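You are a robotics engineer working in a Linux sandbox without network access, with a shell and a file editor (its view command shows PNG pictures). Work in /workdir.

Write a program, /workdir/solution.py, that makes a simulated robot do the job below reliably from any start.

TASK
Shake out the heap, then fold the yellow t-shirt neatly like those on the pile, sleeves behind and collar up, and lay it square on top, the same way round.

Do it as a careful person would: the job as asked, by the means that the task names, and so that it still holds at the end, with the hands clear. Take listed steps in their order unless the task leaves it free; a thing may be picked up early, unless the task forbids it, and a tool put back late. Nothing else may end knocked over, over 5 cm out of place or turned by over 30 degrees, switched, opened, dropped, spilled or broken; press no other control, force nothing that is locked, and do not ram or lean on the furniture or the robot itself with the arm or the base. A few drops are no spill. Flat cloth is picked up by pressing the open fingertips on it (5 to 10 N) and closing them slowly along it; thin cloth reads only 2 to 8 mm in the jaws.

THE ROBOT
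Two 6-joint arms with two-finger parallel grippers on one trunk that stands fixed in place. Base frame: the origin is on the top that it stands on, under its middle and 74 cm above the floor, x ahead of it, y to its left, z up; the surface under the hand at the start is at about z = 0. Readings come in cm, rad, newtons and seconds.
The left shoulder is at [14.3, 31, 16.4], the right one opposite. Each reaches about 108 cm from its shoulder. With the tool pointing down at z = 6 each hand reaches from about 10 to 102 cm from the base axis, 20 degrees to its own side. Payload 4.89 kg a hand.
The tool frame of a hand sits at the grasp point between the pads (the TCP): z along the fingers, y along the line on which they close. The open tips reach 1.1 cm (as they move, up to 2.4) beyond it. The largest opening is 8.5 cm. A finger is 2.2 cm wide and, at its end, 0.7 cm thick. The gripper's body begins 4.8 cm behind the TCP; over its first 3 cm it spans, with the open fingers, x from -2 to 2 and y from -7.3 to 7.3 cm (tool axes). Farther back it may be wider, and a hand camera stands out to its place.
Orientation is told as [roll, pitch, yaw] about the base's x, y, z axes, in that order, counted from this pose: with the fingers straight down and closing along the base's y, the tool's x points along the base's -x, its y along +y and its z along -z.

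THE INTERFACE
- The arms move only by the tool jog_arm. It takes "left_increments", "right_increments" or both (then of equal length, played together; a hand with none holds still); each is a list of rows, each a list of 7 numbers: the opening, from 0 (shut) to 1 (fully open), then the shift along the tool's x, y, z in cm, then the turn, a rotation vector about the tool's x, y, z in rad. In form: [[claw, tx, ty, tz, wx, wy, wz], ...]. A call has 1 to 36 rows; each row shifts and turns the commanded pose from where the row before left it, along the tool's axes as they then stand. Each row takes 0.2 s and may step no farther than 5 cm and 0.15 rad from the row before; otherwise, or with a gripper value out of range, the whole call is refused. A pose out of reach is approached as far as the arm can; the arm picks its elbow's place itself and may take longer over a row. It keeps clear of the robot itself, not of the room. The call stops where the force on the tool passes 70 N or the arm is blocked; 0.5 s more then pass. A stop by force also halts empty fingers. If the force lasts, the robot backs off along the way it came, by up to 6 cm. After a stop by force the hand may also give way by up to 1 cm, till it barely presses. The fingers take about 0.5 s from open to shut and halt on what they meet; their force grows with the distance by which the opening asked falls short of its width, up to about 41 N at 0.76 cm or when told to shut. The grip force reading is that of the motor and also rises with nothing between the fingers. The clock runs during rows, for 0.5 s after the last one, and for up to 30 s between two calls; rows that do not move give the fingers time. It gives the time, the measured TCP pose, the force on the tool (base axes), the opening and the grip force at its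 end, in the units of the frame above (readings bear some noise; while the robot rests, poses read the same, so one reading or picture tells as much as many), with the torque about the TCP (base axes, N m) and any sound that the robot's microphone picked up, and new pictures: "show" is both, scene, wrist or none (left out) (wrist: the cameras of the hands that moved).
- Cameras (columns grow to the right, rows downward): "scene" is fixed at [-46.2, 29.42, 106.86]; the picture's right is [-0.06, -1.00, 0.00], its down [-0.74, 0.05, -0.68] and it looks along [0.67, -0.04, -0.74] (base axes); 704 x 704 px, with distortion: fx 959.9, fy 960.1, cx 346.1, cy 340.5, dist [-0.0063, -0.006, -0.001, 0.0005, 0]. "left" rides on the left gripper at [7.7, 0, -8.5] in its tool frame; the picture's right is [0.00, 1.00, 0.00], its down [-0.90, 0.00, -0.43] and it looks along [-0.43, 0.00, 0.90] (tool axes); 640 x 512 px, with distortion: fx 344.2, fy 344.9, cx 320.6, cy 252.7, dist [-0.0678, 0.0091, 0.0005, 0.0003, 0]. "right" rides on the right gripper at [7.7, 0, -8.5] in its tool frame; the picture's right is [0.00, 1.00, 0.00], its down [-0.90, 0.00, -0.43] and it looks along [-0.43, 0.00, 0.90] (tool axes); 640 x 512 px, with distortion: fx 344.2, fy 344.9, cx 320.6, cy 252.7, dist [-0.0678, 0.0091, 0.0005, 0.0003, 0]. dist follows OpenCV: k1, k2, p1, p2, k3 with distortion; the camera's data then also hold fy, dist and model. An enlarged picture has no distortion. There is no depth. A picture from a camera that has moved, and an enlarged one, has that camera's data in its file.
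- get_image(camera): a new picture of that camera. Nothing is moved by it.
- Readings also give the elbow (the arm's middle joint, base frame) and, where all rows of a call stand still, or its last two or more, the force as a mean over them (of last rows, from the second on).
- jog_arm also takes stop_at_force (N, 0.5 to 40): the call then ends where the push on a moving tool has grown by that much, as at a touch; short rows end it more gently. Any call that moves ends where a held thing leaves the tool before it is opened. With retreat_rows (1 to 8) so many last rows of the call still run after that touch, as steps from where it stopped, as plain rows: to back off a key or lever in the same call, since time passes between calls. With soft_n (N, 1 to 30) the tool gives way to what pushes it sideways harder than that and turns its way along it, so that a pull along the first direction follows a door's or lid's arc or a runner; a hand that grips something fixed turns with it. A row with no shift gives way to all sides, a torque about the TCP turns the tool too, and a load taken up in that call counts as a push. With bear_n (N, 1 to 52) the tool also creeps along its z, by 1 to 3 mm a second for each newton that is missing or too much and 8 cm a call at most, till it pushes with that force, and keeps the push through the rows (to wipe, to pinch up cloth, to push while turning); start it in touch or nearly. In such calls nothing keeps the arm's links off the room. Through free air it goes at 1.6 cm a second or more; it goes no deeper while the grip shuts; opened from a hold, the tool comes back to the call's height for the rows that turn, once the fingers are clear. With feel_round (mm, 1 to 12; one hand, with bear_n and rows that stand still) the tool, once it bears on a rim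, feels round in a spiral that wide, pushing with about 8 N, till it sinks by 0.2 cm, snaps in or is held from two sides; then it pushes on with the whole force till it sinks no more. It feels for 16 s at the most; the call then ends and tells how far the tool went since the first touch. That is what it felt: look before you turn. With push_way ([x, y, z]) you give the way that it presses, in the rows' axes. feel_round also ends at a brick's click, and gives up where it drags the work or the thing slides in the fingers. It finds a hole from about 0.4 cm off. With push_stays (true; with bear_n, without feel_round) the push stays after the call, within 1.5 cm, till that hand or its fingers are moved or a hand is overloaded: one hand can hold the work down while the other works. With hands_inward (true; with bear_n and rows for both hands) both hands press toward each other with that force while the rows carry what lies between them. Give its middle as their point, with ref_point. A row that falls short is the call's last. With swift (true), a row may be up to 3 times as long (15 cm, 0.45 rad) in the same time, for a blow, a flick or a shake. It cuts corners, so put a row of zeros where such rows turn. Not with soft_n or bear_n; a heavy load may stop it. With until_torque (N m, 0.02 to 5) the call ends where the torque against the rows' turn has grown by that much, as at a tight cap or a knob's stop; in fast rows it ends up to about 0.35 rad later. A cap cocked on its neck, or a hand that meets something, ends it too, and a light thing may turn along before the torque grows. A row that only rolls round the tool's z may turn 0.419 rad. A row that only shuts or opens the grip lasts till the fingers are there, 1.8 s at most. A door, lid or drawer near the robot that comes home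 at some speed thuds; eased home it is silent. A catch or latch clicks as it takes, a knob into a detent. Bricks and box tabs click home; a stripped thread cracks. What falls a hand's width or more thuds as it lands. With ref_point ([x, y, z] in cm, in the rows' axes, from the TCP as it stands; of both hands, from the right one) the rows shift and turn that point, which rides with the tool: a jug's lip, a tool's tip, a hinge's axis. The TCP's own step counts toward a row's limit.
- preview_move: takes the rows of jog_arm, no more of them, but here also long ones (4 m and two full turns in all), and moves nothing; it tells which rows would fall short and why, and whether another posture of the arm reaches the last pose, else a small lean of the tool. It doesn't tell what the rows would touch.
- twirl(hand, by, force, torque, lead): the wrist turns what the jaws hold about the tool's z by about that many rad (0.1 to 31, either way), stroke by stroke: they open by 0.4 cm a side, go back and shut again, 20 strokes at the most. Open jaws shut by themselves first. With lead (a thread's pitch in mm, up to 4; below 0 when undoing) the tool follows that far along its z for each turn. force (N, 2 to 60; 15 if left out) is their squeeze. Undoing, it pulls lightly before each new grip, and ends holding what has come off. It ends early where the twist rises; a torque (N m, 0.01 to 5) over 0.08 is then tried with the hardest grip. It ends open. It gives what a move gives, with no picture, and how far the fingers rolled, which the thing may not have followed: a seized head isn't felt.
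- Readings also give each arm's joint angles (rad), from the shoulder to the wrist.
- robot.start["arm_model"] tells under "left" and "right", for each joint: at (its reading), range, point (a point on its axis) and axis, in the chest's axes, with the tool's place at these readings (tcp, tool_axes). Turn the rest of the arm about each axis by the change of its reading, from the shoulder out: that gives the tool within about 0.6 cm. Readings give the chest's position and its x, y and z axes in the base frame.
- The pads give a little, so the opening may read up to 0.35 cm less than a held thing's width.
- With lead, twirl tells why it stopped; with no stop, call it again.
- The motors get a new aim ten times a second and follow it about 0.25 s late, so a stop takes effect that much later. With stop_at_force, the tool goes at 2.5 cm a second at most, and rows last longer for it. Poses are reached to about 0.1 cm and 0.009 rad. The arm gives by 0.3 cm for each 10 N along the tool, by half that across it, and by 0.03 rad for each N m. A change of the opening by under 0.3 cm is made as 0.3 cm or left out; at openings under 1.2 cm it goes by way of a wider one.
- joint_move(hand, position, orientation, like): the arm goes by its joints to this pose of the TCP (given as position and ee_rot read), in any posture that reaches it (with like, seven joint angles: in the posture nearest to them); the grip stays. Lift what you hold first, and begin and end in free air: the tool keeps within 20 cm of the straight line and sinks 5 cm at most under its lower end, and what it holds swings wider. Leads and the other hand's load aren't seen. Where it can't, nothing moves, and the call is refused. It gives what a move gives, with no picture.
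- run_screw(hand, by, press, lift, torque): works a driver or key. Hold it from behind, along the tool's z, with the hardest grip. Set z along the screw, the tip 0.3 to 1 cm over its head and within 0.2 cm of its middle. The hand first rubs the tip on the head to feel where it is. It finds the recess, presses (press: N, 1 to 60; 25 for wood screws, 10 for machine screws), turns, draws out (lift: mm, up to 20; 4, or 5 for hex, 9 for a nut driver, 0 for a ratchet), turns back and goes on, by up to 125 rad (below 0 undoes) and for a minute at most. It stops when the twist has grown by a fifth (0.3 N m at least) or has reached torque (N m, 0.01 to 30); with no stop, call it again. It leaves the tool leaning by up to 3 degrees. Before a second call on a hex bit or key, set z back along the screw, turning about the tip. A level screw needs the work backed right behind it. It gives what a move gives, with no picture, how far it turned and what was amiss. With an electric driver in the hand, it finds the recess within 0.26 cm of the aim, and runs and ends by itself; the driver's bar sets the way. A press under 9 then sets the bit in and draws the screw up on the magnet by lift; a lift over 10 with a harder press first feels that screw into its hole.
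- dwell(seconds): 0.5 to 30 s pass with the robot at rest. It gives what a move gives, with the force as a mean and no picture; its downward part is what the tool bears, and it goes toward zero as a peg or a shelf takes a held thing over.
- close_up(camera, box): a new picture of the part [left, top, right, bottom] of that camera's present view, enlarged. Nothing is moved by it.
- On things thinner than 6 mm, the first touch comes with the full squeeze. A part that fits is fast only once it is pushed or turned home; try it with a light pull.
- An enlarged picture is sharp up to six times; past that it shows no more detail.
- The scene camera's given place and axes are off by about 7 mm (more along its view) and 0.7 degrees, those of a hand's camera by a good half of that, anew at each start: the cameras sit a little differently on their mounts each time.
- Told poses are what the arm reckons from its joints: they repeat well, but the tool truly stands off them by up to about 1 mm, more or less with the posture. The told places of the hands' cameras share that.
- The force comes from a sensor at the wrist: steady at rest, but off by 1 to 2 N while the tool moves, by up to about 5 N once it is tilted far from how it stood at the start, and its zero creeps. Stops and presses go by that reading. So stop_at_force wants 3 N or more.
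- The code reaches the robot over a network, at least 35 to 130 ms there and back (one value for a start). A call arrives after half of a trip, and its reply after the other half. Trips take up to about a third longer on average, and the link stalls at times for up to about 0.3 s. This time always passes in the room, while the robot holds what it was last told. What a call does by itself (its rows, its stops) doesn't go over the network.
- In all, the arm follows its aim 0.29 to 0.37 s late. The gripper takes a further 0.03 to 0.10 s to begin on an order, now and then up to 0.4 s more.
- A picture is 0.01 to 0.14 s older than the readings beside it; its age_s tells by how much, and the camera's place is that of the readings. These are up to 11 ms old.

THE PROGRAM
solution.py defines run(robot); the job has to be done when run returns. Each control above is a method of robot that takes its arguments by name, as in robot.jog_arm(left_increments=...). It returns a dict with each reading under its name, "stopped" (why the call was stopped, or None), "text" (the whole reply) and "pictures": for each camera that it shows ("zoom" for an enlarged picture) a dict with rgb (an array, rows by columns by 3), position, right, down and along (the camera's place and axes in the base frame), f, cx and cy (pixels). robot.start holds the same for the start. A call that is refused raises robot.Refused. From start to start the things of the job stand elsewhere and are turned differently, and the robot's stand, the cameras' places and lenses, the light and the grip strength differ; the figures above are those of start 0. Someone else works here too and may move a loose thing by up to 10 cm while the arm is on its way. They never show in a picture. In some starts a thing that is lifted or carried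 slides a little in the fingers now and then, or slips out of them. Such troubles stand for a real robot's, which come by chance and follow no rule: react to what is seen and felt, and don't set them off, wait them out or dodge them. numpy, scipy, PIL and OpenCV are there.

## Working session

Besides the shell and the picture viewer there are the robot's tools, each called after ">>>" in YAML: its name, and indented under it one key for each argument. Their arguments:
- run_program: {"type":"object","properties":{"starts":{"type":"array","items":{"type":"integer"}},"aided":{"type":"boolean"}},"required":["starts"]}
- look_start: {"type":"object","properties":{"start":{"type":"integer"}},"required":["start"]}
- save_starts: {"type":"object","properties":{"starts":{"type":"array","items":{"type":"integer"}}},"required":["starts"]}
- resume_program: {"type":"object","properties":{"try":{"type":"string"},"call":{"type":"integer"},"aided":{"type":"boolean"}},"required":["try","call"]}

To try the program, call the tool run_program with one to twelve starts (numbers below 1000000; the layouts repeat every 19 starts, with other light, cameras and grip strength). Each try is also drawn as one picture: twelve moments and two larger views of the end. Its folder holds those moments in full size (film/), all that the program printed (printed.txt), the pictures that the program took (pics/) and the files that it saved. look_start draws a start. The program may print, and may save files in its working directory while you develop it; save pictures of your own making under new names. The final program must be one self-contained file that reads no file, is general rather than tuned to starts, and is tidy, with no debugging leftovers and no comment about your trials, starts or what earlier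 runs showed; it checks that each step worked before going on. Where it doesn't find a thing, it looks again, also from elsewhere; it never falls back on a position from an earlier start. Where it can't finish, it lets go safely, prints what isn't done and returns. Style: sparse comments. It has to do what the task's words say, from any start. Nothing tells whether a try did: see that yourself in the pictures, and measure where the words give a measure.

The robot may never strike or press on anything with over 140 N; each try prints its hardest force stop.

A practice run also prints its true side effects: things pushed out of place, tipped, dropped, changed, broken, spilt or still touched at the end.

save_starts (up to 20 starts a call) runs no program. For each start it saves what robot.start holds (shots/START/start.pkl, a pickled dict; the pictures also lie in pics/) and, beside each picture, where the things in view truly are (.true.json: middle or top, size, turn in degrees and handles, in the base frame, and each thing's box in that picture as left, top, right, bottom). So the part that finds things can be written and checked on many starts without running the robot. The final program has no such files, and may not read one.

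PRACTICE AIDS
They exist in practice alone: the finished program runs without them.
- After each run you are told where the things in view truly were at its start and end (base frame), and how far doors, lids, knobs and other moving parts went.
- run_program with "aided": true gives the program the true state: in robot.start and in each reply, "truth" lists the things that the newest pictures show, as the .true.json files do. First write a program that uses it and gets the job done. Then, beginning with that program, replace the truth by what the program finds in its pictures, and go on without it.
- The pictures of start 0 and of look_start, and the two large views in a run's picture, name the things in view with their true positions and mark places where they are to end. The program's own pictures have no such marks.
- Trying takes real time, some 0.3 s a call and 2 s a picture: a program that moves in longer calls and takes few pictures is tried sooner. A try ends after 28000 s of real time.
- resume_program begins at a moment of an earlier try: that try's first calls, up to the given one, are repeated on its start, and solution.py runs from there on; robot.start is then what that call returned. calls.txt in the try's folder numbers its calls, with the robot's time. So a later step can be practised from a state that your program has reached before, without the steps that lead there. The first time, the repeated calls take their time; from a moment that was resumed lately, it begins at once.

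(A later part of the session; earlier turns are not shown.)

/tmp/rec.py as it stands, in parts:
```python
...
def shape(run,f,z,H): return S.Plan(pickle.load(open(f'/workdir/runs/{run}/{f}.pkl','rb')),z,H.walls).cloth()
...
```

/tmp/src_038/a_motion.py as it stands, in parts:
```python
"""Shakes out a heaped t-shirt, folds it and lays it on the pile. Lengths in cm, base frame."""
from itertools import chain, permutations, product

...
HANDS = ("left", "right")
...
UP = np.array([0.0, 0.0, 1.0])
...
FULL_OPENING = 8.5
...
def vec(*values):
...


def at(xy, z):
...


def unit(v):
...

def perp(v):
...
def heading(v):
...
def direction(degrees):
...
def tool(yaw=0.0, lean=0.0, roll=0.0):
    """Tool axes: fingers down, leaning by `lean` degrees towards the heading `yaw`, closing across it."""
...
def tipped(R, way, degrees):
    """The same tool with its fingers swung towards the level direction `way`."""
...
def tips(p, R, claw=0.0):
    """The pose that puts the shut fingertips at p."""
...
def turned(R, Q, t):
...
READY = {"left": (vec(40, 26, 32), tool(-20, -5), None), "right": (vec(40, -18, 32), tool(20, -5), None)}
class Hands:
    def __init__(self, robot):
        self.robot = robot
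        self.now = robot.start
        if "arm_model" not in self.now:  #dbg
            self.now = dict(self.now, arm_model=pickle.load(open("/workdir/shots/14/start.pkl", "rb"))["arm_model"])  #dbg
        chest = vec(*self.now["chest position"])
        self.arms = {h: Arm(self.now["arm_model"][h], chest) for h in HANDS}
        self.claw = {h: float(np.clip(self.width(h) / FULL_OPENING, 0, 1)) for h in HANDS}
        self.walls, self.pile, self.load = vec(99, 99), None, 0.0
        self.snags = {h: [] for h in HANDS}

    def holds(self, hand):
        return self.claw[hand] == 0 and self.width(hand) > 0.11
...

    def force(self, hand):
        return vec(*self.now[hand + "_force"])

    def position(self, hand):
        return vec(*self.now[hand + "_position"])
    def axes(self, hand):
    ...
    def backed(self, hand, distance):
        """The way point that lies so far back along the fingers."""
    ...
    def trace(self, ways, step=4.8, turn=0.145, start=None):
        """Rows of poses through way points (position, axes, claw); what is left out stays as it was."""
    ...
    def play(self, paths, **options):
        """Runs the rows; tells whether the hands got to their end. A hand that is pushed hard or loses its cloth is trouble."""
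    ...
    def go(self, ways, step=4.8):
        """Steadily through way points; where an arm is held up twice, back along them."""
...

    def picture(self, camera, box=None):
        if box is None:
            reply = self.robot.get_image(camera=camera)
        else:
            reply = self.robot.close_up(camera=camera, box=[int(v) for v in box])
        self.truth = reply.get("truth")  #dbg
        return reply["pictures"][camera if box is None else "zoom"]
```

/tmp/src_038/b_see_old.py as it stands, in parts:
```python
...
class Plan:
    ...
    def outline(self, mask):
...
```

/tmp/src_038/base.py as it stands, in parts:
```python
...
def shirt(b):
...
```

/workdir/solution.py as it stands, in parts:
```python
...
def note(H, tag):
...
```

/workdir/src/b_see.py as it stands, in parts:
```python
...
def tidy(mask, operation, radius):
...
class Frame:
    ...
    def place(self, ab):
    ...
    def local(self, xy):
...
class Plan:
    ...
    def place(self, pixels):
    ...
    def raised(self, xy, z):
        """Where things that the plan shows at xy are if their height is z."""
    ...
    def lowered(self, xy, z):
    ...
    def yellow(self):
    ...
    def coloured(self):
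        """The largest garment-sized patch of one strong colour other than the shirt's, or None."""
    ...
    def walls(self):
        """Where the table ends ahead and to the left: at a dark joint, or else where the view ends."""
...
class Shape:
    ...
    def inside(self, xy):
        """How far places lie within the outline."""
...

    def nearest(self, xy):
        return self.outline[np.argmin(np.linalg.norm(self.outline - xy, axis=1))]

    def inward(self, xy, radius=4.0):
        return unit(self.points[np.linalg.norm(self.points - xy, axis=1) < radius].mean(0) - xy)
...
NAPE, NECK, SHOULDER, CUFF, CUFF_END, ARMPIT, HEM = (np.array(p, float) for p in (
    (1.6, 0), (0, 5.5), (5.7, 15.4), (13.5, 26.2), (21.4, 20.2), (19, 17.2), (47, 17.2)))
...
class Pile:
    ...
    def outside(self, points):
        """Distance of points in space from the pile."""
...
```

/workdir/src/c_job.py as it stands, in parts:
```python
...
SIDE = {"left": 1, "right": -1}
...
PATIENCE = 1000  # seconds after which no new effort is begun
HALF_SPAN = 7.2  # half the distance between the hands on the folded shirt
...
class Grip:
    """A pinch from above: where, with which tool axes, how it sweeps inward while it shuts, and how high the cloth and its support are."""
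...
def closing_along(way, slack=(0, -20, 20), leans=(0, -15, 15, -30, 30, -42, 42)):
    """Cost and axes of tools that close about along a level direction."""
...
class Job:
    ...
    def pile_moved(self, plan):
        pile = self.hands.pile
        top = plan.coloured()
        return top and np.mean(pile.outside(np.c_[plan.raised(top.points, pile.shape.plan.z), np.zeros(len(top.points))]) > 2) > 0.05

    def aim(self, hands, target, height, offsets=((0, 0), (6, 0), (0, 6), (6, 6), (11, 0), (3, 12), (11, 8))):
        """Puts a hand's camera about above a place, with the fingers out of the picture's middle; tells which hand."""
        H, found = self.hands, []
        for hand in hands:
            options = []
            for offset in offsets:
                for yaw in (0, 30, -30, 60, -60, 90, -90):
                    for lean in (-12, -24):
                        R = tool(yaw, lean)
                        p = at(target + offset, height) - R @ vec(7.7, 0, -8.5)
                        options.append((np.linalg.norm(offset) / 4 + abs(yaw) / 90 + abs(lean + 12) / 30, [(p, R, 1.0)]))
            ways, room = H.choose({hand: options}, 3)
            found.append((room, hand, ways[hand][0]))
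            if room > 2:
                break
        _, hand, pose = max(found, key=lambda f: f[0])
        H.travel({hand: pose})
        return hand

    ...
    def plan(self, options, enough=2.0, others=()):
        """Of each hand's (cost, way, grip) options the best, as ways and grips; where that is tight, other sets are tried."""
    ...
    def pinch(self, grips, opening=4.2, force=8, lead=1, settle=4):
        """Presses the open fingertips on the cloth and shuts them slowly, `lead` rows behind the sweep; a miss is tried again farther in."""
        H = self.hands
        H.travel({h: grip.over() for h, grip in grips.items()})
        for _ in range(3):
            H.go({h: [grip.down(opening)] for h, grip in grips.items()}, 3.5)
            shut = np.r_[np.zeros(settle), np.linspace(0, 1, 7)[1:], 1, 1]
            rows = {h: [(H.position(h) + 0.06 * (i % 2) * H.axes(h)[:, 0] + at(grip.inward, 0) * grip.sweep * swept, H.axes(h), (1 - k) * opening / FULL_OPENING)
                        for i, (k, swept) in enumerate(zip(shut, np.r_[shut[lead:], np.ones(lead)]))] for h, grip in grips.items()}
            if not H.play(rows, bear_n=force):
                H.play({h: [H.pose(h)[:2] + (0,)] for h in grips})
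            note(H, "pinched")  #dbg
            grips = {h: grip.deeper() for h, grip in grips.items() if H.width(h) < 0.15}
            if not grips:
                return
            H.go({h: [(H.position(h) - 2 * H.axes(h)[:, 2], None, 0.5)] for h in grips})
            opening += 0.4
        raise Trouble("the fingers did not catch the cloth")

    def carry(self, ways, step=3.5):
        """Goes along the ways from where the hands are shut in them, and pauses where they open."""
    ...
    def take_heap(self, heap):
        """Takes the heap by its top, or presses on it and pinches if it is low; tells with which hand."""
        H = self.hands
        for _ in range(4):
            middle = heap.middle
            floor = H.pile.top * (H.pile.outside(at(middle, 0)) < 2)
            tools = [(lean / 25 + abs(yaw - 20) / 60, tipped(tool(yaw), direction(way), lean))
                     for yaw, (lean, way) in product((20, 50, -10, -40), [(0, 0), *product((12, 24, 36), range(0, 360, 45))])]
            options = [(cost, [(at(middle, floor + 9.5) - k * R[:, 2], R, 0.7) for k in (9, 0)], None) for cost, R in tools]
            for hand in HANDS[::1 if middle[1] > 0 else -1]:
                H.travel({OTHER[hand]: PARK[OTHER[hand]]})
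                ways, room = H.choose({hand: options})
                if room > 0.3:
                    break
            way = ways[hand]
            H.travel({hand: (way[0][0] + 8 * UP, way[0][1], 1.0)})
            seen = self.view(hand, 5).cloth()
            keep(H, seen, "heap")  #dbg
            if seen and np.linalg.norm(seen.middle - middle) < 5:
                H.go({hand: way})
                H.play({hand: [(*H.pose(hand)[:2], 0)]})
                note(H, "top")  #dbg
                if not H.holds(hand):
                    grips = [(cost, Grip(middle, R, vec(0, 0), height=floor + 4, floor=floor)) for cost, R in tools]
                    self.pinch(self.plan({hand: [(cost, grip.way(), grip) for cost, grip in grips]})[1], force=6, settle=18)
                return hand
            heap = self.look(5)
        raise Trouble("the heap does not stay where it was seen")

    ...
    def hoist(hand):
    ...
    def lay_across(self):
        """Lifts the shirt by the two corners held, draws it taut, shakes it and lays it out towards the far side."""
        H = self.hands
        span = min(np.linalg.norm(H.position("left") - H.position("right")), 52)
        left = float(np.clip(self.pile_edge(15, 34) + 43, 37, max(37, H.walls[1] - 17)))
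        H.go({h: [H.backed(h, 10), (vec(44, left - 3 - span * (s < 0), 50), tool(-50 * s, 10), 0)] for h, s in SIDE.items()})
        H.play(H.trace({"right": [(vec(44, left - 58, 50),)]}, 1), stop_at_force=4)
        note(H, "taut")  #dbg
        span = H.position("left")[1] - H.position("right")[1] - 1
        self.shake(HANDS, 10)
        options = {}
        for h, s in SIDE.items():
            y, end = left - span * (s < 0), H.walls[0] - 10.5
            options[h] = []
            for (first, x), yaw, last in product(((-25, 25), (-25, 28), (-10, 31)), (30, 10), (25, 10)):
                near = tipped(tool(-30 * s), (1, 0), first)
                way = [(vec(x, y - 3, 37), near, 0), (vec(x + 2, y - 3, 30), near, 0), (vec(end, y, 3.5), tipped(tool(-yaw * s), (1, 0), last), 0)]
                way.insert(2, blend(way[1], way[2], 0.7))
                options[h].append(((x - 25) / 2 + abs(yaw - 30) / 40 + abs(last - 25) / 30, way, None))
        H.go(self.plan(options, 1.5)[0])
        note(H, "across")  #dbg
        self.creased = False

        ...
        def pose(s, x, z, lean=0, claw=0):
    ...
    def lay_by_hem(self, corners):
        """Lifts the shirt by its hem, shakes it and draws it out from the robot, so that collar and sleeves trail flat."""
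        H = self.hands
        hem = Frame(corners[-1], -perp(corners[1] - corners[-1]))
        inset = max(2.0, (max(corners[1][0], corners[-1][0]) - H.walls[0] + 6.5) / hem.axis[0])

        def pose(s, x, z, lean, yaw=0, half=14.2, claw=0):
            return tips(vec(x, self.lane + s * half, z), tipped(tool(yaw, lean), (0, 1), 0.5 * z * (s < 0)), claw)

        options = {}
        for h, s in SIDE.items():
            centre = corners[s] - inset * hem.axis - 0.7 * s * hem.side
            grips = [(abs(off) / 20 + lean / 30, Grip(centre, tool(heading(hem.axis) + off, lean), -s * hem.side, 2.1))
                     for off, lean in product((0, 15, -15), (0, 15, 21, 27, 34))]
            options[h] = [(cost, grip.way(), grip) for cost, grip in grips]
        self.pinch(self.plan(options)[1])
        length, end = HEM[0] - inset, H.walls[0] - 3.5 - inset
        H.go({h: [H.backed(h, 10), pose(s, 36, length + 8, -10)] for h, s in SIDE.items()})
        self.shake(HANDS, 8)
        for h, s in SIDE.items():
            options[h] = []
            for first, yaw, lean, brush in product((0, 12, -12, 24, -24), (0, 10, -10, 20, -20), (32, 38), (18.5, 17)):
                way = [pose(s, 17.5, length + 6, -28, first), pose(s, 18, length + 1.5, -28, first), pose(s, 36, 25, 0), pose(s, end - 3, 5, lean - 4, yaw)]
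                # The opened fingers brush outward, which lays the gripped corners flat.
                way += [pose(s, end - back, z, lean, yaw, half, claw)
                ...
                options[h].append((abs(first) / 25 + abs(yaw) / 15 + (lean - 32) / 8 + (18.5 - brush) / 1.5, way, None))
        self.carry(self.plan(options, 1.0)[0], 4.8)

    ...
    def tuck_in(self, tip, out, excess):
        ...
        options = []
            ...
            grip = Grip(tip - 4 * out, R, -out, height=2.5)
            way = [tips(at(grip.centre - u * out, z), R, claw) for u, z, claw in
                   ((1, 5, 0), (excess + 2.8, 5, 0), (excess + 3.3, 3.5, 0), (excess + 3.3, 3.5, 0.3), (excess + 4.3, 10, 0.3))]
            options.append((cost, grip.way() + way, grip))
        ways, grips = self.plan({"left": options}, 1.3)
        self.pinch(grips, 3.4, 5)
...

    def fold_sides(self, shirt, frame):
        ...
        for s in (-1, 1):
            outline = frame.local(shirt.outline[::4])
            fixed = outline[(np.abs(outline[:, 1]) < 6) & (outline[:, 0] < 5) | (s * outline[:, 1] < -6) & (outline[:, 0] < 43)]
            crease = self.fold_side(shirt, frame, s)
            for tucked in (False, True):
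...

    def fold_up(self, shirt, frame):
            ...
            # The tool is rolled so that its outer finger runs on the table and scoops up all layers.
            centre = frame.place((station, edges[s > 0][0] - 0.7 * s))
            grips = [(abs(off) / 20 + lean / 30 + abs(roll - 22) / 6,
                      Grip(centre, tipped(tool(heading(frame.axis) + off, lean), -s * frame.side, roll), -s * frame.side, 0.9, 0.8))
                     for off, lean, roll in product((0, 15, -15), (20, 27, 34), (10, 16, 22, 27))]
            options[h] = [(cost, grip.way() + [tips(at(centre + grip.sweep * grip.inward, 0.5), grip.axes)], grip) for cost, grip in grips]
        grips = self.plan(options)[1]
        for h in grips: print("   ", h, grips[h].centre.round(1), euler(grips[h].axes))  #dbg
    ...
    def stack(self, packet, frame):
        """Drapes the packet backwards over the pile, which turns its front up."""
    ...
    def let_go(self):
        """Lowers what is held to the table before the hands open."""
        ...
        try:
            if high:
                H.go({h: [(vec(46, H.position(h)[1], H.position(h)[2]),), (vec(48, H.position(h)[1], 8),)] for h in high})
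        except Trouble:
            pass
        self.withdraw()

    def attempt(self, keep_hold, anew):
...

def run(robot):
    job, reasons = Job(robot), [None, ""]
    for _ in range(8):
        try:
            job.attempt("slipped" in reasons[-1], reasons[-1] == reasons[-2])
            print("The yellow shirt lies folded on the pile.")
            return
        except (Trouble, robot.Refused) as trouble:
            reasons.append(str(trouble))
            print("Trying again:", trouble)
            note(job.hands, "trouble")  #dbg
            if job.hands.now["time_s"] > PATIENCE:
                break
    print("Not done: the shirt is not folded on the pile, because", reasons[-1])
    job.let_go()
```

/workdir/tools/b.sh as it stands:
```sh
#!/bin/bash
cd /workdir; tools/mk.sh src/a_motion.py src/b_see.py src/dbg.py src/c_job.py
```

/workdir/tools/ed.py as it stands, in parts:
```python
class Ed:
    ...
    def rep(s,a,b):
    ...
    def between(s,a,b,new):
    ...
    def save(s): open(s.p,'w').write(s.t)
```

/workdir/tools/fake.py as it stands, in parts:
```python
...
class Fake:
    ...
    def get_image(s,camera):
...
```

```bash
cd /workdir && python - <<'EOF'
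import sys; sys.path.insert(0,'tools')
from ed import Ed
e=Ed('c_job.py')
e.between('def run(robot):',None,'''def run(robot):
    # An outline that lacks an expected part gives an empty selection, hence the last two.
    troubles = (Trouble, robot.Refused, ValueError, IndexError)
    job, reasons = Job(robot), [None, ""]
    for _ in range(8):
        try:
            job.attempt("slipped" in reasons[-1], reasons[-1] == reasons[-2])
            print("The yellow shirt lies folded on the pile.")
            return
        except troubles as trouble:
            reasons.append(str(trouble))
            print("Setback:", trouble)
            note(job.hands, "trouble")  #dbg
            if not isinstance(trouble, Trouble): __import__("traceback").print_exc(file=__import__("sys").stdout)  #dbg
            if job.hands.now["time_s"] > PATIENCE:
                break
    with suppress(*troubles):
        job.let_go()
    print("Not done: the shirt is not folded neatly on the pile, because", reasons[-1])
''')
e.save()
e=Ed('a_motion.py')
e.rep('from itertools import','from contextlib import suppress\nfrom itertools import')
e.save()
e=Ed('c_job.py')
e.rep('''        try:
            if high:
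                H.go({h: [(vec(46, H.position(h)[1], H.position(h)[2]),), (vec(48, H.position(h)[1], 8),)] for h in high})
        except Trouble:
            pass
''','''        if high:
            with suppress(Trouble):
                H.go({h: [(vec(46, *H.position(h)[1:]),), (vec(48, H.position(h)[1], 8),)] for h in high})
''')
e.save()
EOF
cat > tools/final.sh <<'EOF'
#!/bin/bash
cd /workdir; cat src/a_motion.py src/b_see.py src/c_job.py | grep -v '#dbg' | cat -s > /tmp/final_raw.py
cat src/a_motion.py src/b_see.py src/c_job.py | grep -v '#dbg' > solution.py; python3 -m py_compile solution.py
EOF
chmod +x tools/final.sh; tools/final.sh; cp solution.py /tmp/before_wrap.py; awk 'length>124 && !/#dbg/ {print FILENAME":"FNR":"length": "$0}' src/a_motion.py src/b_see.py src/c_job.py
```

```text
src/a_motion.py:141:131:                          (x - 3.3 * Z - heel, x - 3.3 * Z + heel), (x - 4.3 * claw * Y, x + 4.3 * claw * Y)]).transpose(2, 0, 1, 3)
src/a_motion.py:237:136:         slack = np.c_[q - arm.limits[:, 0], arm.limits[:, 1] - q, q[:, 2] - 0.15, 2.66 - q[:, 2], np.abs(np.sin(q[:, 4])) - 0.15].min(1)
src/a_motion.py:297:128:         """Runs the rows; tells whether the hands got to their end. A hand that is pushed hard or loses its cloth is trouble."""
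src/a_motion.py:356:146:         routes += [[{h: READY[h] for h in via}, {h: goals.get(h, self.pose(h)) for h in {*goals, *via}}] for via in (HANDS[:1], HANDS[1:], HANDS)]
src/a_motion.py:357:135:         routes += [[{h: READY[h]} for h in order] + [{h: goals.get(h, self.pose(h)) for h in HANDS}] for order in (HANDS, HANDS[::-1])]
src/a_motion.py:360:130:             paths = self.trace({h: [leg.get(h, (None,)) for leg in legs] for h in HANDS if any(h in leg for leg in legs)}, 8, 0.3)
src/b_see.py:61:132:         coarse = self.place(np.stack(np.meshgrid(*(np.arange(n) * self.SCALE + (self.SCALE - 1) / 2 for n in self.SIZE[::-1])), -1))
src/b_see.py:109:142:         strong = self.table & (np.linalg.norm(tint, axis=-1) > 0.3) & (self.colour.max(-1) > 0.25) & ~tidy(self.yellow(), cv2.MORPH_DILATE, 3)
src/b_see.py:110:125:         _, labels, stats, _ = cv2.connectedComponentsWithStats(tidy(strong, cv2.MORPH_OPEN, 2 * self.SCALE).astype(np.uint8))
src/b_see.py:116:137:         alike = self.table & (share > 0.5) & (np.linalg.norm(tint - share[..., None] * hue, axis=-1) < 0.3) & (self.colour.max(-1) > 0.2)
src/b_see.py:121:130:         light = np.where(self.seen & ~tidy(self.yellow(), cv2.MORPH_DILATE, 15), np.log(self.colour.mean(-1)), np.nan)[::-1, ::-1]
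src/b_see.py:164:129:         before, after = unit(self.outline - np.roll(self.outline, span, 0)), unit(np.roll(self.outline, -span, 0) - self.outline)
src/b_see.py:260:133:     return (ends, NECK[1] + 0.87 * reach) if 0.75 < np.linalg.norm(ends[1] - ends[-1]) / (2 * NECK[1] + 1.75 * reach) < 1.2 else None
src/b_see.py:297:132:     return heights[np.argmin([np.median(np.abs(above.inside(above.plan.lowered(aside.plan.raised(edge, z), z)))) for z in heights])]
src/c_job.py:15:139:     """A pinch from above: where, with which tool axes, how it sweeps inward while it shuts, and how high the cloth and its support are."""
src/c_job.py:18:125:         self.centre, self.axes, self.inward, self.sweep, self.height, self.floor = centre, axes, inward, sweep, height, floor
src/c_job.py:64:145:             H.play(H.trace({h: [(H.position(h) - 4 * H.axes(h)[:, 2] + 2 * UP,), (H.position(h) - 7 * H.axes(h)[:, 2] + 5 * UP,)] for h in low}))
src/c_job.py:71:138:         for hand, x, y, lean in (("left", 42, self.lane - 1, -14), ("left", 40, 34, -20), ("right", 42, -14, -20), ("left", 42, 12, -30)):
src/c_job.py:86:133:         return top and np.mean(pile.outside(np.c_[plan.raised(top.points, pile.shape.plan.z), np.zeros(len(top.points))]) > 2) > 0.05
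src/c_job.py:160:126:         """Of each hand's (cost, way, grip) options the best, as ways and grips; where that is tight, other sets are tried."""
src/c_job.py:173:141:         """Presses the open fingertips on the cloth and shuts them slowly, `lead` rows behind the sweep; a miss is tried again farther in."""
src/c_job.py:179:161:             rows = {h: [(H.position(h) + 0.06 * (i % 2) * H.axes(h)[:, 0] + at(grip.inward, 0) * grip.sweep * swept, H.axes(h), (1 - k) * opening / FULL_OPENING)
src/c_job.py:180:131:                         for i, (k, swept) in enumerate(zip(shut, np.r_[shut[lead:], np.ones(lead)]))] for h, grip in grips.items()}
src/c_job.py:210:126:                      for yaw, (lean, way) in product((20, 50, -10, -40), [(0, 0), *product((12, 24, 36), range(0, 360, 45))])]
src/c_job.py:236:126:         return [(cost, grip.way() + [(vec(45, 20 * SIDE[hand], 35), *self.hoist(hand)[0][1:])], grip) for cost, grip in grips]
src/c_job.py:280:131:             ways[free] = [(H.position(free) - 6 * H.axes(free)[:, 2], None, 0.6), blend(H.pose(free), PARK[free], 0.7), PARK[free]]
src/c_job.py:310:125:         H.go({h: [H.backed(h, 10), (vec(44, left - 3 - span * (s < 0), 50), tool(-50 * s, 10), 0)] for h, s in SIDE.items()})
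src/c_job.py:321:147:                 way = [(vec(x, y - 3, 37), near, 0), (vec(x + 2, y - 3, 30), near, 0), (vec(end, y, 3.5), tipped(tool(-yaw * s), (1, 0), last), 0)]
src/c_job.py:337:131:         """Lifts the shirt by its shoulders, shakes it and draws it down with the collar near; tells whether they were in reach."""
src/c_job.py:341:126:             return tips(vec(x, self.lane + s * (half - 0.5), z), tipped(tool(-90 * s, 0.4 * z * (s < 0)), (1, 0), lean), claw)
src/c_job.py:359:153:         self.carry({h: [pose(s, far, length + 5, 25), pose(s, far, length + 1.5, 25), pose(s, 36, 21, -10), pose(s, 22, 5, -36), pose(s, 17.5, 1.8, -45),
src/c_job.py:360:140:                         pose(s, 17.5, 1.8, -45, 0.3), pose(s, 17.5, 4, -47, 0.3), pose(s, 24, 11, -40, 0.3)] for h, s in SIDE.items()}, 4.8)
src/c_job.py:385:156:                 way = [pose(s, 17.5, length + 6, -28, first), pose(s, 18, length + 1.5, -28, first), pose(s, 36, 25, 0), pose(s, end - 3, 5, lean - 4, yaw)]
src/c_job.py:388:138:                         for back, z, half, claw in ((0, 1.5, 14.2, 0), (0, 1.5, 14.2, 0.3), (0, 1.5, brush, 0.3), (5, 9, brush - 3, 0.3))]
src/c_job.py:438:143:         tools = [(cost, R, 2.1) for cost, R in closing_along(out, (0, -20, 20, -40, 40), (0, -15, 15, -30, 30) if sleeve else (0, 15, 21, 27))]
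src/c_job.py:450:139:                 way = [tips(at(pivot + u * out, z), tipped(R, out, share * roll)) for (u, z), roll in zip(arc, (-5, 0, 8, 16, 24, 32, 35))]
src/c_job.py:457:133:         """Turns one side with its sleeve over; gives the crease. That runs inward, since the hem half widens again when it hangs."""
src/c_job.py:461:135:         end = min(np.median(a[(a > 35) & (np.abs(b) < 9)]) - 2.5, (H.walls[0] - 7.5 - frame.place((0, s * HEM[1]))[0]) / frame.axis[0])
src/c_job.py:484:128:                    ((1, 5, 0), (excess + 2.8, 5, 0), (excess + 3.3, 3.5, 0), (excess + 3.3, 3.5, 0.3), (excess + 4.3, 10, 0.3))]
src/c_job.py:494:128:             fixed = outline[(np.abs(outline[:, 1]) < 6) & (outline[:, 0] < 5) | (s * outline[:, 1] < -6) & (outline[:, 0] < 43)]
src/c_job.py:523:132:                       Grip(centre, tipped(tool(heading(frame.axis) + off, lean), -s * frame.side, roll), -s * frame.side, 0.9, 0.8))
src/c_job.py:525:139:             options[h] = [(cost, grip.way() + [tips(at(centre + grip.sweep * grip.inward, 0.5), grip.axes)], grip) for cost, grip in grips]
src/c_job.py:537:149:                 way = [tips(at(frame.place(held[h] + (end - held[h]) * (1 - np.cos(np.pi * u)) / 2), 1.5 + 3 * u + 0.3 * travel * np.sin(np.pi * u)),
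src/c_job.py:600:140:             """With a slant the left hand draws that much harder. Cloth leaves the jaws straight, so a hand that points back stays short."""
src/c_job.py:602:136:             return tips(at(pile.frame.place((a - 1.3 * R[:2, 2] @ pile.frame.axis, s * HALF_SPAN + middle / 2)), pile.top + z), R, claw)
```

```bash
cd /workdir && python - <<'EOF'
import sys; sys.path.insert(0,'tools')
from ed import Ed
e=Ed('a_motion.py')
e.rep('''                         (x - 3.3 * Z - heel, x - 3.3 * Z + heel), (x - 4.3 * claw * Y, x + 4.3 * claw * Y)]).transpose(2, 0, 1, 3)
''','''                         (x - 3.3 * Z - heel, x - 3.3 * Z + heel),
                         (x - 4.3 * claw * Y, x + 4.3 * claw * Y)]).transpose(2, 0, 1, 3)
''')
e.rep('''        slack = np.c_[q - arm.limits[:, 0], arm.limits[:, 1] - q, q[:, 2] - 0.15, 2.66 - q[:, 2], np.abs(np.sin(q[:, 4])) - 0.15].min(1)
''','''        elbow, wrist = q[:, 2], np.abs(np.sin(q[:, 4]))
        slack = np.c_[q - arm.limits[:, 0], arm.limits[:, 1] - q, elbow - 0.15, 2.66 - elbow, wrist - 0.15].min(1)
''')
e.rep('''"""Runs the rows; tells whether the hands got to their end. A hand that is pushed hard or loses its cloth is trouble."""''',
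      '''"""Runs the rows; tells whether the hands got to their end. A hard push or a lost grip is trouble."""''')
e.rep('''        routes += [[{h: READY[h] for h in via}, {h: goals.get(h, self.pose(h)) for h in {*goals, *via}}] for via in (HANDS[:1], HANDS[1:], HANDS)]
        routes += [[{h: READY[h]} for h in order] + [{h: goals.get(h, self.pose(h)) for h in HANDS}] for order in (HANDS, HANDS[::-1])]
''','''        ends = {h: goals.get(h, self.pose(h)) for h in HANDS}
        routes += [[{h: READY[h] for h in via}, {h: ends[h] for h in HANDS if h in goals or h in via}]
                   for via in (HANDS[:1], HANDS[1:], HANDS)]
        routes += [[{h: READY[h]} for h in order] + [ends] for order in (HANDS, HANDS[::-1])]
''')
e.rep('''            paths = self.trace({h: [leg.get(h, (None,)) for leg in legs] for h in HANDS if any(h in leg for leg in legs)}, 8, 0.3)
''','''            moving = [h for h in HANDS if any(h in leg for leg in legs)]
            paths = self.trace({h: [leg.get(h, (None,)) for leg in legs] for h in moving}, 8, 0.3)
''')
e.between('''    def picture(self, camera, box=None):''',None,'''    def picture(self, camera):
        return self.robot.get_image(camera=camera)["pictures"][camera]
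''')
e.rep('''        self.snags = {h: [] for h in HANDS}
''','''        self.snags = {h: [] for h in HANDS}
        self.truth = None  #dbg
''')
e.rep('''    def force(self, hand):
        return vec(*self.now[hand + "_force"])

''','')
e.save()

e=Ed('b_see.py')
e.rep('''        coarse = self.place(np.stack(np.meshgrid(*(np.arange(n) * self.SCALE + (self.SCALE - 1) / 2 for n in self.SIZE[::-1])), -1))
''','''        centres = [np.arange(n) * self.SCALE + (self.SCALE - 1) / 2 for n in self.SIZE[::-1]]
        coarse = self.place(np.stack(np.meshgrid(*centres), -1))
''')
e.rep('''        strong = self.table & (np.linalg.norm(tint, axis=-1) > 0.3) & (self.colour.max(-1) > 0.25) & ~tidy(self.yellow(), cv2.MORPH_DILATE, 3)
        _, labels, stats, _ = cv2.connectedComponentsWithStats(tidy(strong, cv2.MORPH_OPEN, 2 * self.SCALE).astype(np.uint8))
''','''        strong = self.table & (np.linalg.norm(tint, axis=-1) > 0.3) & (self.colour.max(-1) > 0.25)
        strong = tidy(strong & ~tidy(self.yellow(), cv2.MORPH_DILATE, 3), cv2.MORPH_OPEN, 2 * self.SCALE)
        _, labels, stats, _ = cv2.connectedComponentsWithStats(strong.astype(np.uint8))
''')
e.rep('''        alike = self.table & (share > 0.5) & (np.linalg.norm(tint - share[..., None] * hue, axis=-1) < 0.3) & (self.colour.max(-1) > 0.2)
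''','''        other = np.linalg.norm(tint - share[..., None] * hue, axis=-1)
        alike = self.table & (share > 0.5) & (other < 0.3) & (self.colour.max(-1) > 0.2)
''')
e.rep('''        light = np.where(self.seen & ~tidy(self.yellow(), cv2.MORPH_DILATE, 15), np.log(self.colour.mean(-1)), np.nan)[::-1, ::-1]
''','''        bare = self.seen & ~tidy(self.yellow(), cv2.MORPH_DILATE, 15)
        light = np.where(bare, np.log(self.colour.mean(-1)), np.nan)[::-1, ::-1]
''')
e.rep('''        before, after = unit(self.outline - np.roll(self.outline, span, 0)), unit(np.roll(self.outline, -span, 0) - self.outline)
''','''        before = unit(self.outline - np.roll(self.outline, span, 0))
        after = np.roll(before, -span, 0)
''')
e.rep('''    return (ends, NECK[1] + 0.87 * reach) if 0.75 < np.linalg.norm(ends[1] - ends[-1]) / (2 * NECK[1] + 1.75 * reach) < 1.2 else None
''','''    stretch = np.linalg.norm(ends[1] - ends[-1]) / (2 * NECK[1] + 1.75 * reach)
    return (ends, NECK[1] + 0.87 * reach) if 0.75 < stretch < 1.2 else None
''')
e.rep('''    return heights[np.argmin([np.median(np.abs(above.inside(above.plan.lowered(aside.plan.raised(edge, z), z)))) for z in heights])]
''','''    misfits = [np.median(np.abs(above.inside(above.plan.lowered(aside.plan.raised(edge, z), z)))) for z in heights]
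    return heights[np.argmin(misfits)]
''')
e.rep('''    def nearest(self, xy):
        return self.outline[np.argmin(np.linalg.norm(self.outline - xy, axis=1))]

''','')
e.save()

e=Ed('c_job.py')
e.rep('''"""A pinch from above: where, with which tool axes, how it sweeps inward while it shuts, and how high the cloth and its support are."""''',
      '''"""A pinch from above: its place, tool axes and inward sweep while shutting, and the heights of cloth and support."""''')
e.rep('''        self.centre, self.axes, self.inward, self.sweep, self.height, self.floor = centre, axes, inward, sweep, height, floor
''','''        self.centre, self.axes, self.inward = centre, axes, inward
        self.sweep, self.height, self.floor = sweep, height, floor
''')
e.rep('''            H.play(H.trace({h: [(H.position(h) - 4 * H.axes(h)[:, 2] + 2 * UP,), (H.position(h) - 7 * H.axes(h)[:, 2] + 5 * UP,)] for h in low}))
''','''            H.play(H.trace({h: [(H.backed(h, back)[0] + rise * UP,) for back, rise in ((4, 2), (7, 5))] for h in low}))
''')
e.rep('''        for hand, x, y, lean in (("left", 42, self.lane - 1, -14), ("left", 40, 34, -20), ("right", 42, -14, -20), ("left", 42, 12, -30)):
''','''        stands = ("left", 42, self.lane - 1, -14), ("left", 40, 34, -20), ("right", 42, -14, -20), ("left", 42, 12, -30)
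        for hand, x, y, lean in stands:
''')
e.rep('''        pile = self.hands.pile
        top = plan.coloured()
        return top and np.mean(pile.outside(np.c_[plan.raised(top.points, pile.shape.plan.z), np.zeros(len(top.points))]) > 2) > 0.05
''','''        pile, top = self.hands.pile, plan.coloured()
        if not top:
            return False
        points = np.c_[plan.raised(top.points, pile.shape.plan.z), np.zeros(len(top.points))]
        return np.mean(pile.outside(points) > 2) > 0.05
''')
e.rep('''"""Of each hand's (cost, way, grip) options the best, as ways and grips; where that is tight, other sets are tried."""''',
      '''"""Ways and grips of each hand's best (cost, way, grip) option; where that is tight, other sets are tried."""''')
e.rep('''"""Presses the open fingertips on the cloth and shuts them slowly, `lead` rows behind the sweep; a miss is tried again farther in."""''',
      '''"""Presses the open fingertips on the cloth and shuts them slowly, `lead` rows behind the sweep."""''')
e.rep('''            rows = {h: [(H.position(h) + 0.06 * (i % 2) * H.axes(h)[:, 0] + at(grip.inward, 0) * grip.sweep * swept, H.axes(h), (1 - k) * opening / FULL_OPENING)
                        for i, (k, swept) in enumerate(zip(shut, np.r_[shut[lead:], np.ones(lead)]))] for h, grip in grips.items()}
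''','''            swept = np.r_[shut[lead:], np.ones(lead)]
            rows = {h: [(H.position(h) + 0.06 * (i % 2) * H.axes(h)[:, 0] + at(grip.inward, 0) * grip.sweep * swept[i],
                         H.axes(h), (1 - k) * opening / FULL_OPENING) for i, k in enumerate(shut)]
                    for h, grip in grips.items()}
''')
e.rep('''            H.go({h: [(H.position(h) - 2 * H.axes(h)[:, 2], None, 0.5)] for h in grips})
''','''            H.go({h: [(*H.backed(h, 2), None, 0.5)] for h in grips})
''')
e.rep('''            tools = [(lean / 25 + abs(yaw - 20) / 60, tipped(tool(yaw), direction(way), lean))
                     for yaw, (lean, way) in product((20, 50, -10, -40), [(0, 0), *product((12, 24, 36), range(0, 360, 45))])]
''','')
e.rep('''        """Takes the heap by its top, or presses on it and pinches if it is low; tells with which hand."""
        H = self.hands
''','''        """Takes the heap by its top, or presses on it and pinches if it is low; tells with which hand."""
        H = self.hands
        leans = [(0, 0), *product((12, 24, 36), range(0, 360, 45))]
        tools = [(lean / 25 + abs(yaw - 20) / 60, tipped(tool(yaw), direction(way), lean))
                 for yaw, (lean, way) in product((20, 50, -10, -40), leans)]
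''')
e.rep('''        return [(cost, grip.way() + [(vec(45, 20 * SIDE[hand], 35), *self.hoist(hand)[0][1:])], grip) for cost, grip in grips]
''','''        lifted = vec(45, 20 * SIDE[hand], 35), *self.hoist(hand)[0][1:]
        return [(cost, grip.way() + [lifted], grip) for cost, grip in grips]
''')
e.rep('''[(H.position(free) - 6 * H.axes(free)[:, 2], None, 0.6), blend''','''[(*H.backed(free, 6), None, 0.6), blend''')
e.rep('''        H.go({h: [H.backed(h, 10), (vec(44, left - 3 - span * (s < 0), 50), tool(-50 * s, 10), 0)] for h, s in SIDE.items()})
''','''        H.go({h: [H.backed(h, 10), (vec(44, left - 3 - span * (s < 0), 50), tool(-50 * s, 10), 0)]
              for h, s in SIDE.items()})
''')
e.rep('''                near = tipped(tool(-30 * s), (1, 0), first)
                way = [(vec(x, y - 3, 37), near, 0), (vec(x + 2, y - 3, 30), near, 0), (vec(end, y, 3.5), tipped(tool(-yaw * s), (1, 0), last), 0)]
''','''                near, far = tipped(tool(-30 * s), (1, 0), first), tipped(tool(-yaw * s), (1, 0), last)
                way = [(vec(x, y - 3, 37), near, 0), (vec(x + 2, y - 3, 30), near, 0), (vec(end, y, 3.5), far, 0)]
''')
e.rep('''"""Lifts the shirt by its shoulders, shakes it and draws it down with the collar near; tells whether they were in reach."""''',
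      '''"""Lifts the shirt by its shoulders, shakes it and lays it with the collar near; tells if they were in reach."""''')
e.rep('''            return tips(vec(x, self.lane + s * (half - 0.5), z), tipped(tool(-90 * s, 0.4 * z * (s < 0)), (1, 0), lean), claw)
''','''            R = tipped(tool(-90 * s, 0.4 * z * (s < 0)), (1, 0), lean)
            return tips(vec(x, self.lane + s * (half - 0.5), z), R, claw)
''')
e.rep('''        self.carry({h: [pose(s, far, length + 5, 25), pose(s, far, length + 1.5, 25), pose(s, 36, 21, -10), pose(s, 22, 5, -36), pose(s, 17.5, 1.8, -45),
                        pose(s, 17.5, 1.8, -45, 0.3), pose(s, 17.5, 4, -47, 0.3), pose(s, 24, 11, -40, 0.3)] for h, s in SIDE.items()}, 4.8)
''','''        steps = ((far, length + 5, 25), (far, length + 1.5, 25), (36, 21, -10), (22, 5, -36), (17.5, 1.8, -45),
                 (17.5, 1.8, -45, 0.3), (17.5, 4, -47, 0.3), (24, 11, -40, 0.3))
        self.carry({h: [pose(s, *step) for step in steps] for h, s in SIDE.items()}, 4.8)
''')
e.between('''        for h, s in SIDE.items():
            options[h] = []
            for first, yaw, lean, brush''','''        self.carry(self.plan(options, 1.0)[0], 4.8)''','''        options = {h: [] for h in HANDS}
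        for first, yaw, lean, brush in product((0, 12, -12, 24, -24), (0, 10, -10, 20, -20), (32, 38), (18.5, 17)):
            steps = [(17.5, length + 6, -28, first), (18, length + 1.5, -28, first), (36, 25, 0),
                     (end - 3, 5, lean - 4, yaw), (end, 1.5, lean, yaw)]
            # The opened fingers brush outward, which lays the gripped corners flat.
            steps += [(end - back, z, lean, yaw, half, 0.3)
                      for back, z, half in ((0, 1.5, 14.2), (0, 1.5, brush), (5, 9, brush - 3))]
            cost = abs(first) / 25 + abs(yaw) / 15 + (lean - 32) / 8 + (18.5 - brush) / 1.5
            for h, s in SIDE.items():
                options[h].append((cost, [pose(s, *step) for step in steps], None))
''')
e.rep('''        tools = [(cost, R, 2.1) for cost, R in closing_along(out, (0, -20, 20, -40, 40), (0, -15, 15, -30, 30) if sleeve else (0, 15, 21, 27))]
''','''        leans = (0, -15, 15, -30, 30) if sleeve else (0, 15, 21, 27)
        tools = [(cost, R, 2.1) for cost, R in closing_along(out, (0, -20, 20, -40, 40), leans)]
''')
e.rep('''                way = [tips(at(pivot + u * out, z), tipped(R, out, share * roll)) for (u, z), roll in zip(arc, (-5, 0, 8, 16, 24, 32, 35))]
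''','''                way = [tips(at(pivot + u * out, z), tipped(R, out, share * roll))
                       for (u, z), roll in zip(arc, (-5, 0, 8, 16, 24, 32, 35))]
''')
e.rep('''"""Turns one side with its sleeve over; gives the crease. That runs inward, since the hem half widens again when it hangs."""''',
      '''"""Turns one side with its sleeve over; gives the crease. It runs inward, as the hem half widens when it hangs."""''')
e.rep('''        end = min(np.median(a[(a > 35) & (np.abs(b) < 9)]) - 2.5, (H.walls[0] - 7.5 - frame.place((0, s * HEM[1]))[0]) / frame.axis[0])
''','''        reach = (H.walls[0] - 7.5 - frame.place((0, s * HEM[1]))[0]) / frame.axis[0]
        end = min(np.median(a[(a > 35) & (np.abs(b) < 9)]) - 2.5, reach)
''')
e.rep('''        options = []
        for cost, R in closing_along(perp(out), (0, -20, 20), (0, -20, 20, -35, 35)):
''','''        options, end = [], excess + 3.3
        for cost, R in closing_along(perp(out), (0, -20, 20), (0, -20, 20, -35, 35)):
''')
e.rep('''            way = [tips(at(grip.centre - u * out, z), R, claw) for u, z, claw in
                   ((1, 5, 0), (excess + 2.8, 5, 0), (excess + 3.3, 3.5, 0), (excess + 3.3, 3.5, 0.3), (excess + 4.3, 10, 0.3))]
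''','''            way = [tips(at(grip.centre - u * out, z), R, claw)
                   for u, z, claw in ((1, 5, 0), (end - 0.5, 5, 0), (end, 3.5, 0), (end, 3.5, 0.3), (end + 1, 10, 0.3))]
''')
e.rep('''            outline = frame.local(shirt.outline[::4])
            fixed = outline[(np.abs(outline[:, 1]) < 6) & (outline[:, 0] < 5) | (s * outline[:, 1] < -6) & (outline[:, 0] < 43)]
''','''            a, b = frame.local(shirt.outline[::4]).T
            fixed = np.c_[a, b][(np.abs(b) < 6) & (a < 5) | (s * b < -6) & (a < 43)]
''')
e.rep('''            centre = frame.place((station, edges[s > 0][0] - 0.7 * s))
            grips = [(abs(off) / 20 + lean / 30 + abs(roll - 22) / 6,
                      Grip(centre, tipped(tool(heading(frame.axis) + off, lean), -s * frame.side, roll), -s * frame.side, 0.9, 0.8))
                     for off, lean, roll in product((0, 15, -15), (20, 27, 34), (10, 16, 22, 27))]
            options[h] = [(cost, grip.way() + [tips(at(centre + grip.sweep * grip.inward, 0.5), grip.axes)], grip) for cost, grip in grips]
''','''            centre, inward = frame.place((station, edges[s > 0][0] - 0.7 * s)), -s * frame.side
            options[h] = []
            for off, lean, roll in product((0, 15, -15), (20, 27, 34), (10, 16, 22, 27)):
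                grip = Grip(centre, tipped(tool(heading(frame.axis) + off, lean), inward, roll), inward, 0.9, 0.8)
                way = grip.way() + [tips(at(centre + grip.sweep * inward, 0.5), grip.axes)]
                options[h].append((abs(off) / 20 + lean / 30 + abs(roll - 22) / 6, way, grip))
''')
e.rep('''            options[h] = []
            for off, lean, roll in product((0, 15, -15), (15, 0, -15, -30), (10, 18, 26)):
''','''            arc = [(u, at(frame.place(held[h] + (end - held[h]) * (1 - np.cos(np.pi * u)) / 2),
                          1.5 + 3 * u + 0.3 * travel * np.sin(np.pi * u))) for u in np.linspace(0, 1, 7)[1:]]
            options[h] = []
            for off, lean, roll in product((0, 15, -15), (15, 0, -15, -30), (10, 18, 26)):
''')
e.rep('''                way = [tips(at(frame.place(held[h] + (end - held[h]) * (1 - np.cos(np.pi * u)) / 2), 1.5 + 3 * u + 0.3 * travel * np.sin(np.pi * u)),
                            turned(grips[h].axes, Q, u)) for u in np.linspace(0, 1, 7)[1:]]
''','''                way = [tips(p, turned(grips[h].axes, Q, u)) for u, p in arc]
''')
e.rep('''            """With a slant the left hand draws that much harder. Cloth leaves the jaws straight, so a hand that points back stays short."""
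            a, z = vec(a, z) + s * slant * unit(vec(a - front, z))
            return tips(at(pile.frame.place((a - 1.3 * R[:2, 2] @ pile.frame.axis, s * HALF_SPAN + middle / 2)), pile.top + z), R, claw)
''','''            # With a slant the left hand draws harder. Cloth leaves the jaws straight, so a hand pointing back stays short.
            a, z = vec(a, z) + s * slant * unit(vec(a - front, z))
            a -= 1.3 * R[:2, 2] @ pile.frame.axis
            return tips(at(pile.frame.place((a, s * HALF_SPAN + middle / 2)), pile.top + z), R, claw)
''')
e.save()
EOF
tools/final.sh; awk 'length>124' solution.py; wc -l solution.py; cat tools/fake.py
cat > /tmp/unused.py <<'EOF'
import ast,sys,re,collections
src=open('/workdir/solution.py').read(); T=ast.parse(src)
names=collections.Counter(n.id for n in ast.walk(T) if isinstance(n,ast.Name) and isinstance(n.ctx,ast.Load))
attrs=collections.Counter(n.attr for n in ast.walk(T) if isinstance(n,ast.Attribute) and isinstance(n.ctx,ast.Load))
for n in ast.walk(T):
    if isinstance(n,(ast.FunctionDef,ast.ClassDef)) and not names[n.name] and not attrs[n.name] and not n.name.startswith('__'): print('unused def',n.name)
    if isinstance(n,(ast.Import,ast.ImportFrom)):
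        for a in n.names:
            if not names[a.asname or a.name]: print('unused import',a.name)
    if isinstance(n,ast.Attribute) and isinstance(n.ctx,ast.Store) and not attrs[n.attr]: print('unused attr',n.attr)
    if isinstance(n,ast.FunctionDef):
        st={x.id for x in ast.walk(n) if isinstance(x,ast.Name) and isinstance(x.ctx,ast.Store)}|{a.arg for a in n.args.args}
        ld={x.id for x in ast.walk(n) if isinstance(x,ast.Name) and isinstance(x.ctx,ast.Load)}
        if st-ld-{'_','self'}: print('unused local',n.name,st-ld-{'_','self'})
import builtins,symtable
top={s.get_name() for s in symtable.symtable(src,'s','exec').get_symbols() if s.is_assigned() or s.is_imported() or s.is_namespace()}
def walk(t):
    for s in t.get_symbols():
        if s.is_global() and s.is_referenced() and s.get_name() not in top and not hasattr(builtins,s.get_name()): print('undefined',t.get_name(),s.get_name())
    for c in t.get_children(): walk(c)
walk(symtable.symtable(src,'s','exec'))
for n in top:
    if not names[n] and n!='run': print('unused global',n)
EOF
python /tmp/unused.py
```

```text
1389 solution.py
"""Kinematic stand-in for the robot: catches crashes and unreachable ways before a real run."""
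import sys, pickle, numpy as np, importlib.util, os
from scipy.spatial.transform import Rotation as Rot
DOWN=np.diag([-1.,1,-1])
def module(path=os.environ.get('SOL','/workdir/solution.py')):
    sp=importlib.util.spec_from_file_location('sol',path); S=importlib.util.module_from_spec(sp); sp.loader.exec_module(S); return S
class Fake:
    class Refused(Exception): pass
    def __init__(s,S,start=14,draw=None):
        s.S=S; s.start=pickle.load(open(f'/workdir/shots/{start}/start.pkl','rb')); s.st=dict(s.start)
        s.arms={h:S.Arm(s.start['arm_model'][h],np.array(s.start['chest position'])) for h in S.HANDS}
        s.draw=draw; s.log=[]
    def jog_arm(s,left_increments=None,right_increments=None,**kw):
        st=dict(s.st); n=0
        for h,rows in(('left',left_increments),('right',right_increments)):
            if rows is None: continue
            assert 1<=len(rows)<=36; n=len(rows)
            p=np.array(st[h+'_position']); R=Rot.from_euler('xyz',st[h+'_ee_rot']).as_matrix()@DOWN
            q=np.array(st[h+'_joint angles'])[s.S.Arm.JOINTS]
            for r in rows:
                m=3 if kw.get('swift') else 1
                assert 0<=r[0]<=1 and np.linalg.norm(r[1:4])<=5*m and np.linalg.norm(r[4:])<=.15*m,r
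                p=p+R@r[1:4]; R=R@Rot.from_rotvec(r[4:]).as_matrix(); q=s.arms[h].inverse(p[None],R[None],q[None])[0][0]
            st[h+'_position']=list(p); st[h+'_ee_rot']=list(Rot.from_matrix(R@DOWN).as_euler('xyz')); st[h+'_width']=max(0.3,rows[-1][0]*8.5)
            st[h+'_joint angles']=list(np.insert(q,2,0))
        st['time_s']+=n*.2+.6; st['stopped']=None; s.st=st; s.log.append(st); return st
    def dwell(s,seconds): s.st=dict(s.st,time_s=s.st['time_s']+seconds); return s.st
    def get_image(s,camera):
        if camera=='scene': return dict(pictures={'scene':s.start['pictures']['scene']})
        p=np.array(s.st[camera+'_position']); R=Rot.from_euler('xyz',s.st[camera+'_ee_rot']).as_matrix()@DOWN
        pic=dict(position=p+R@[7.7,0,-8.5],right=R@[0,1,0],down=R@[-.9026,0,-.4305],along=R@[-.4305,0,.9026],f=344.2,cx=320.,cy=253.)
        im=np.full((512,640,3),(170,155,135),np.uint8)
        import cv2
        for poly,z,col in s.draw(s):
            uv=s.S.project(pic,np.c_[np.array(poly,float),np.full(len(poly),z)]); cv2.fillPoly(im,[uv.round().astype(np.int32)],col)
        pic['rgb']=im; return dict(pictures={camera:pic})
unused local find_neck {'b'}
unused global ARMPIT
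```

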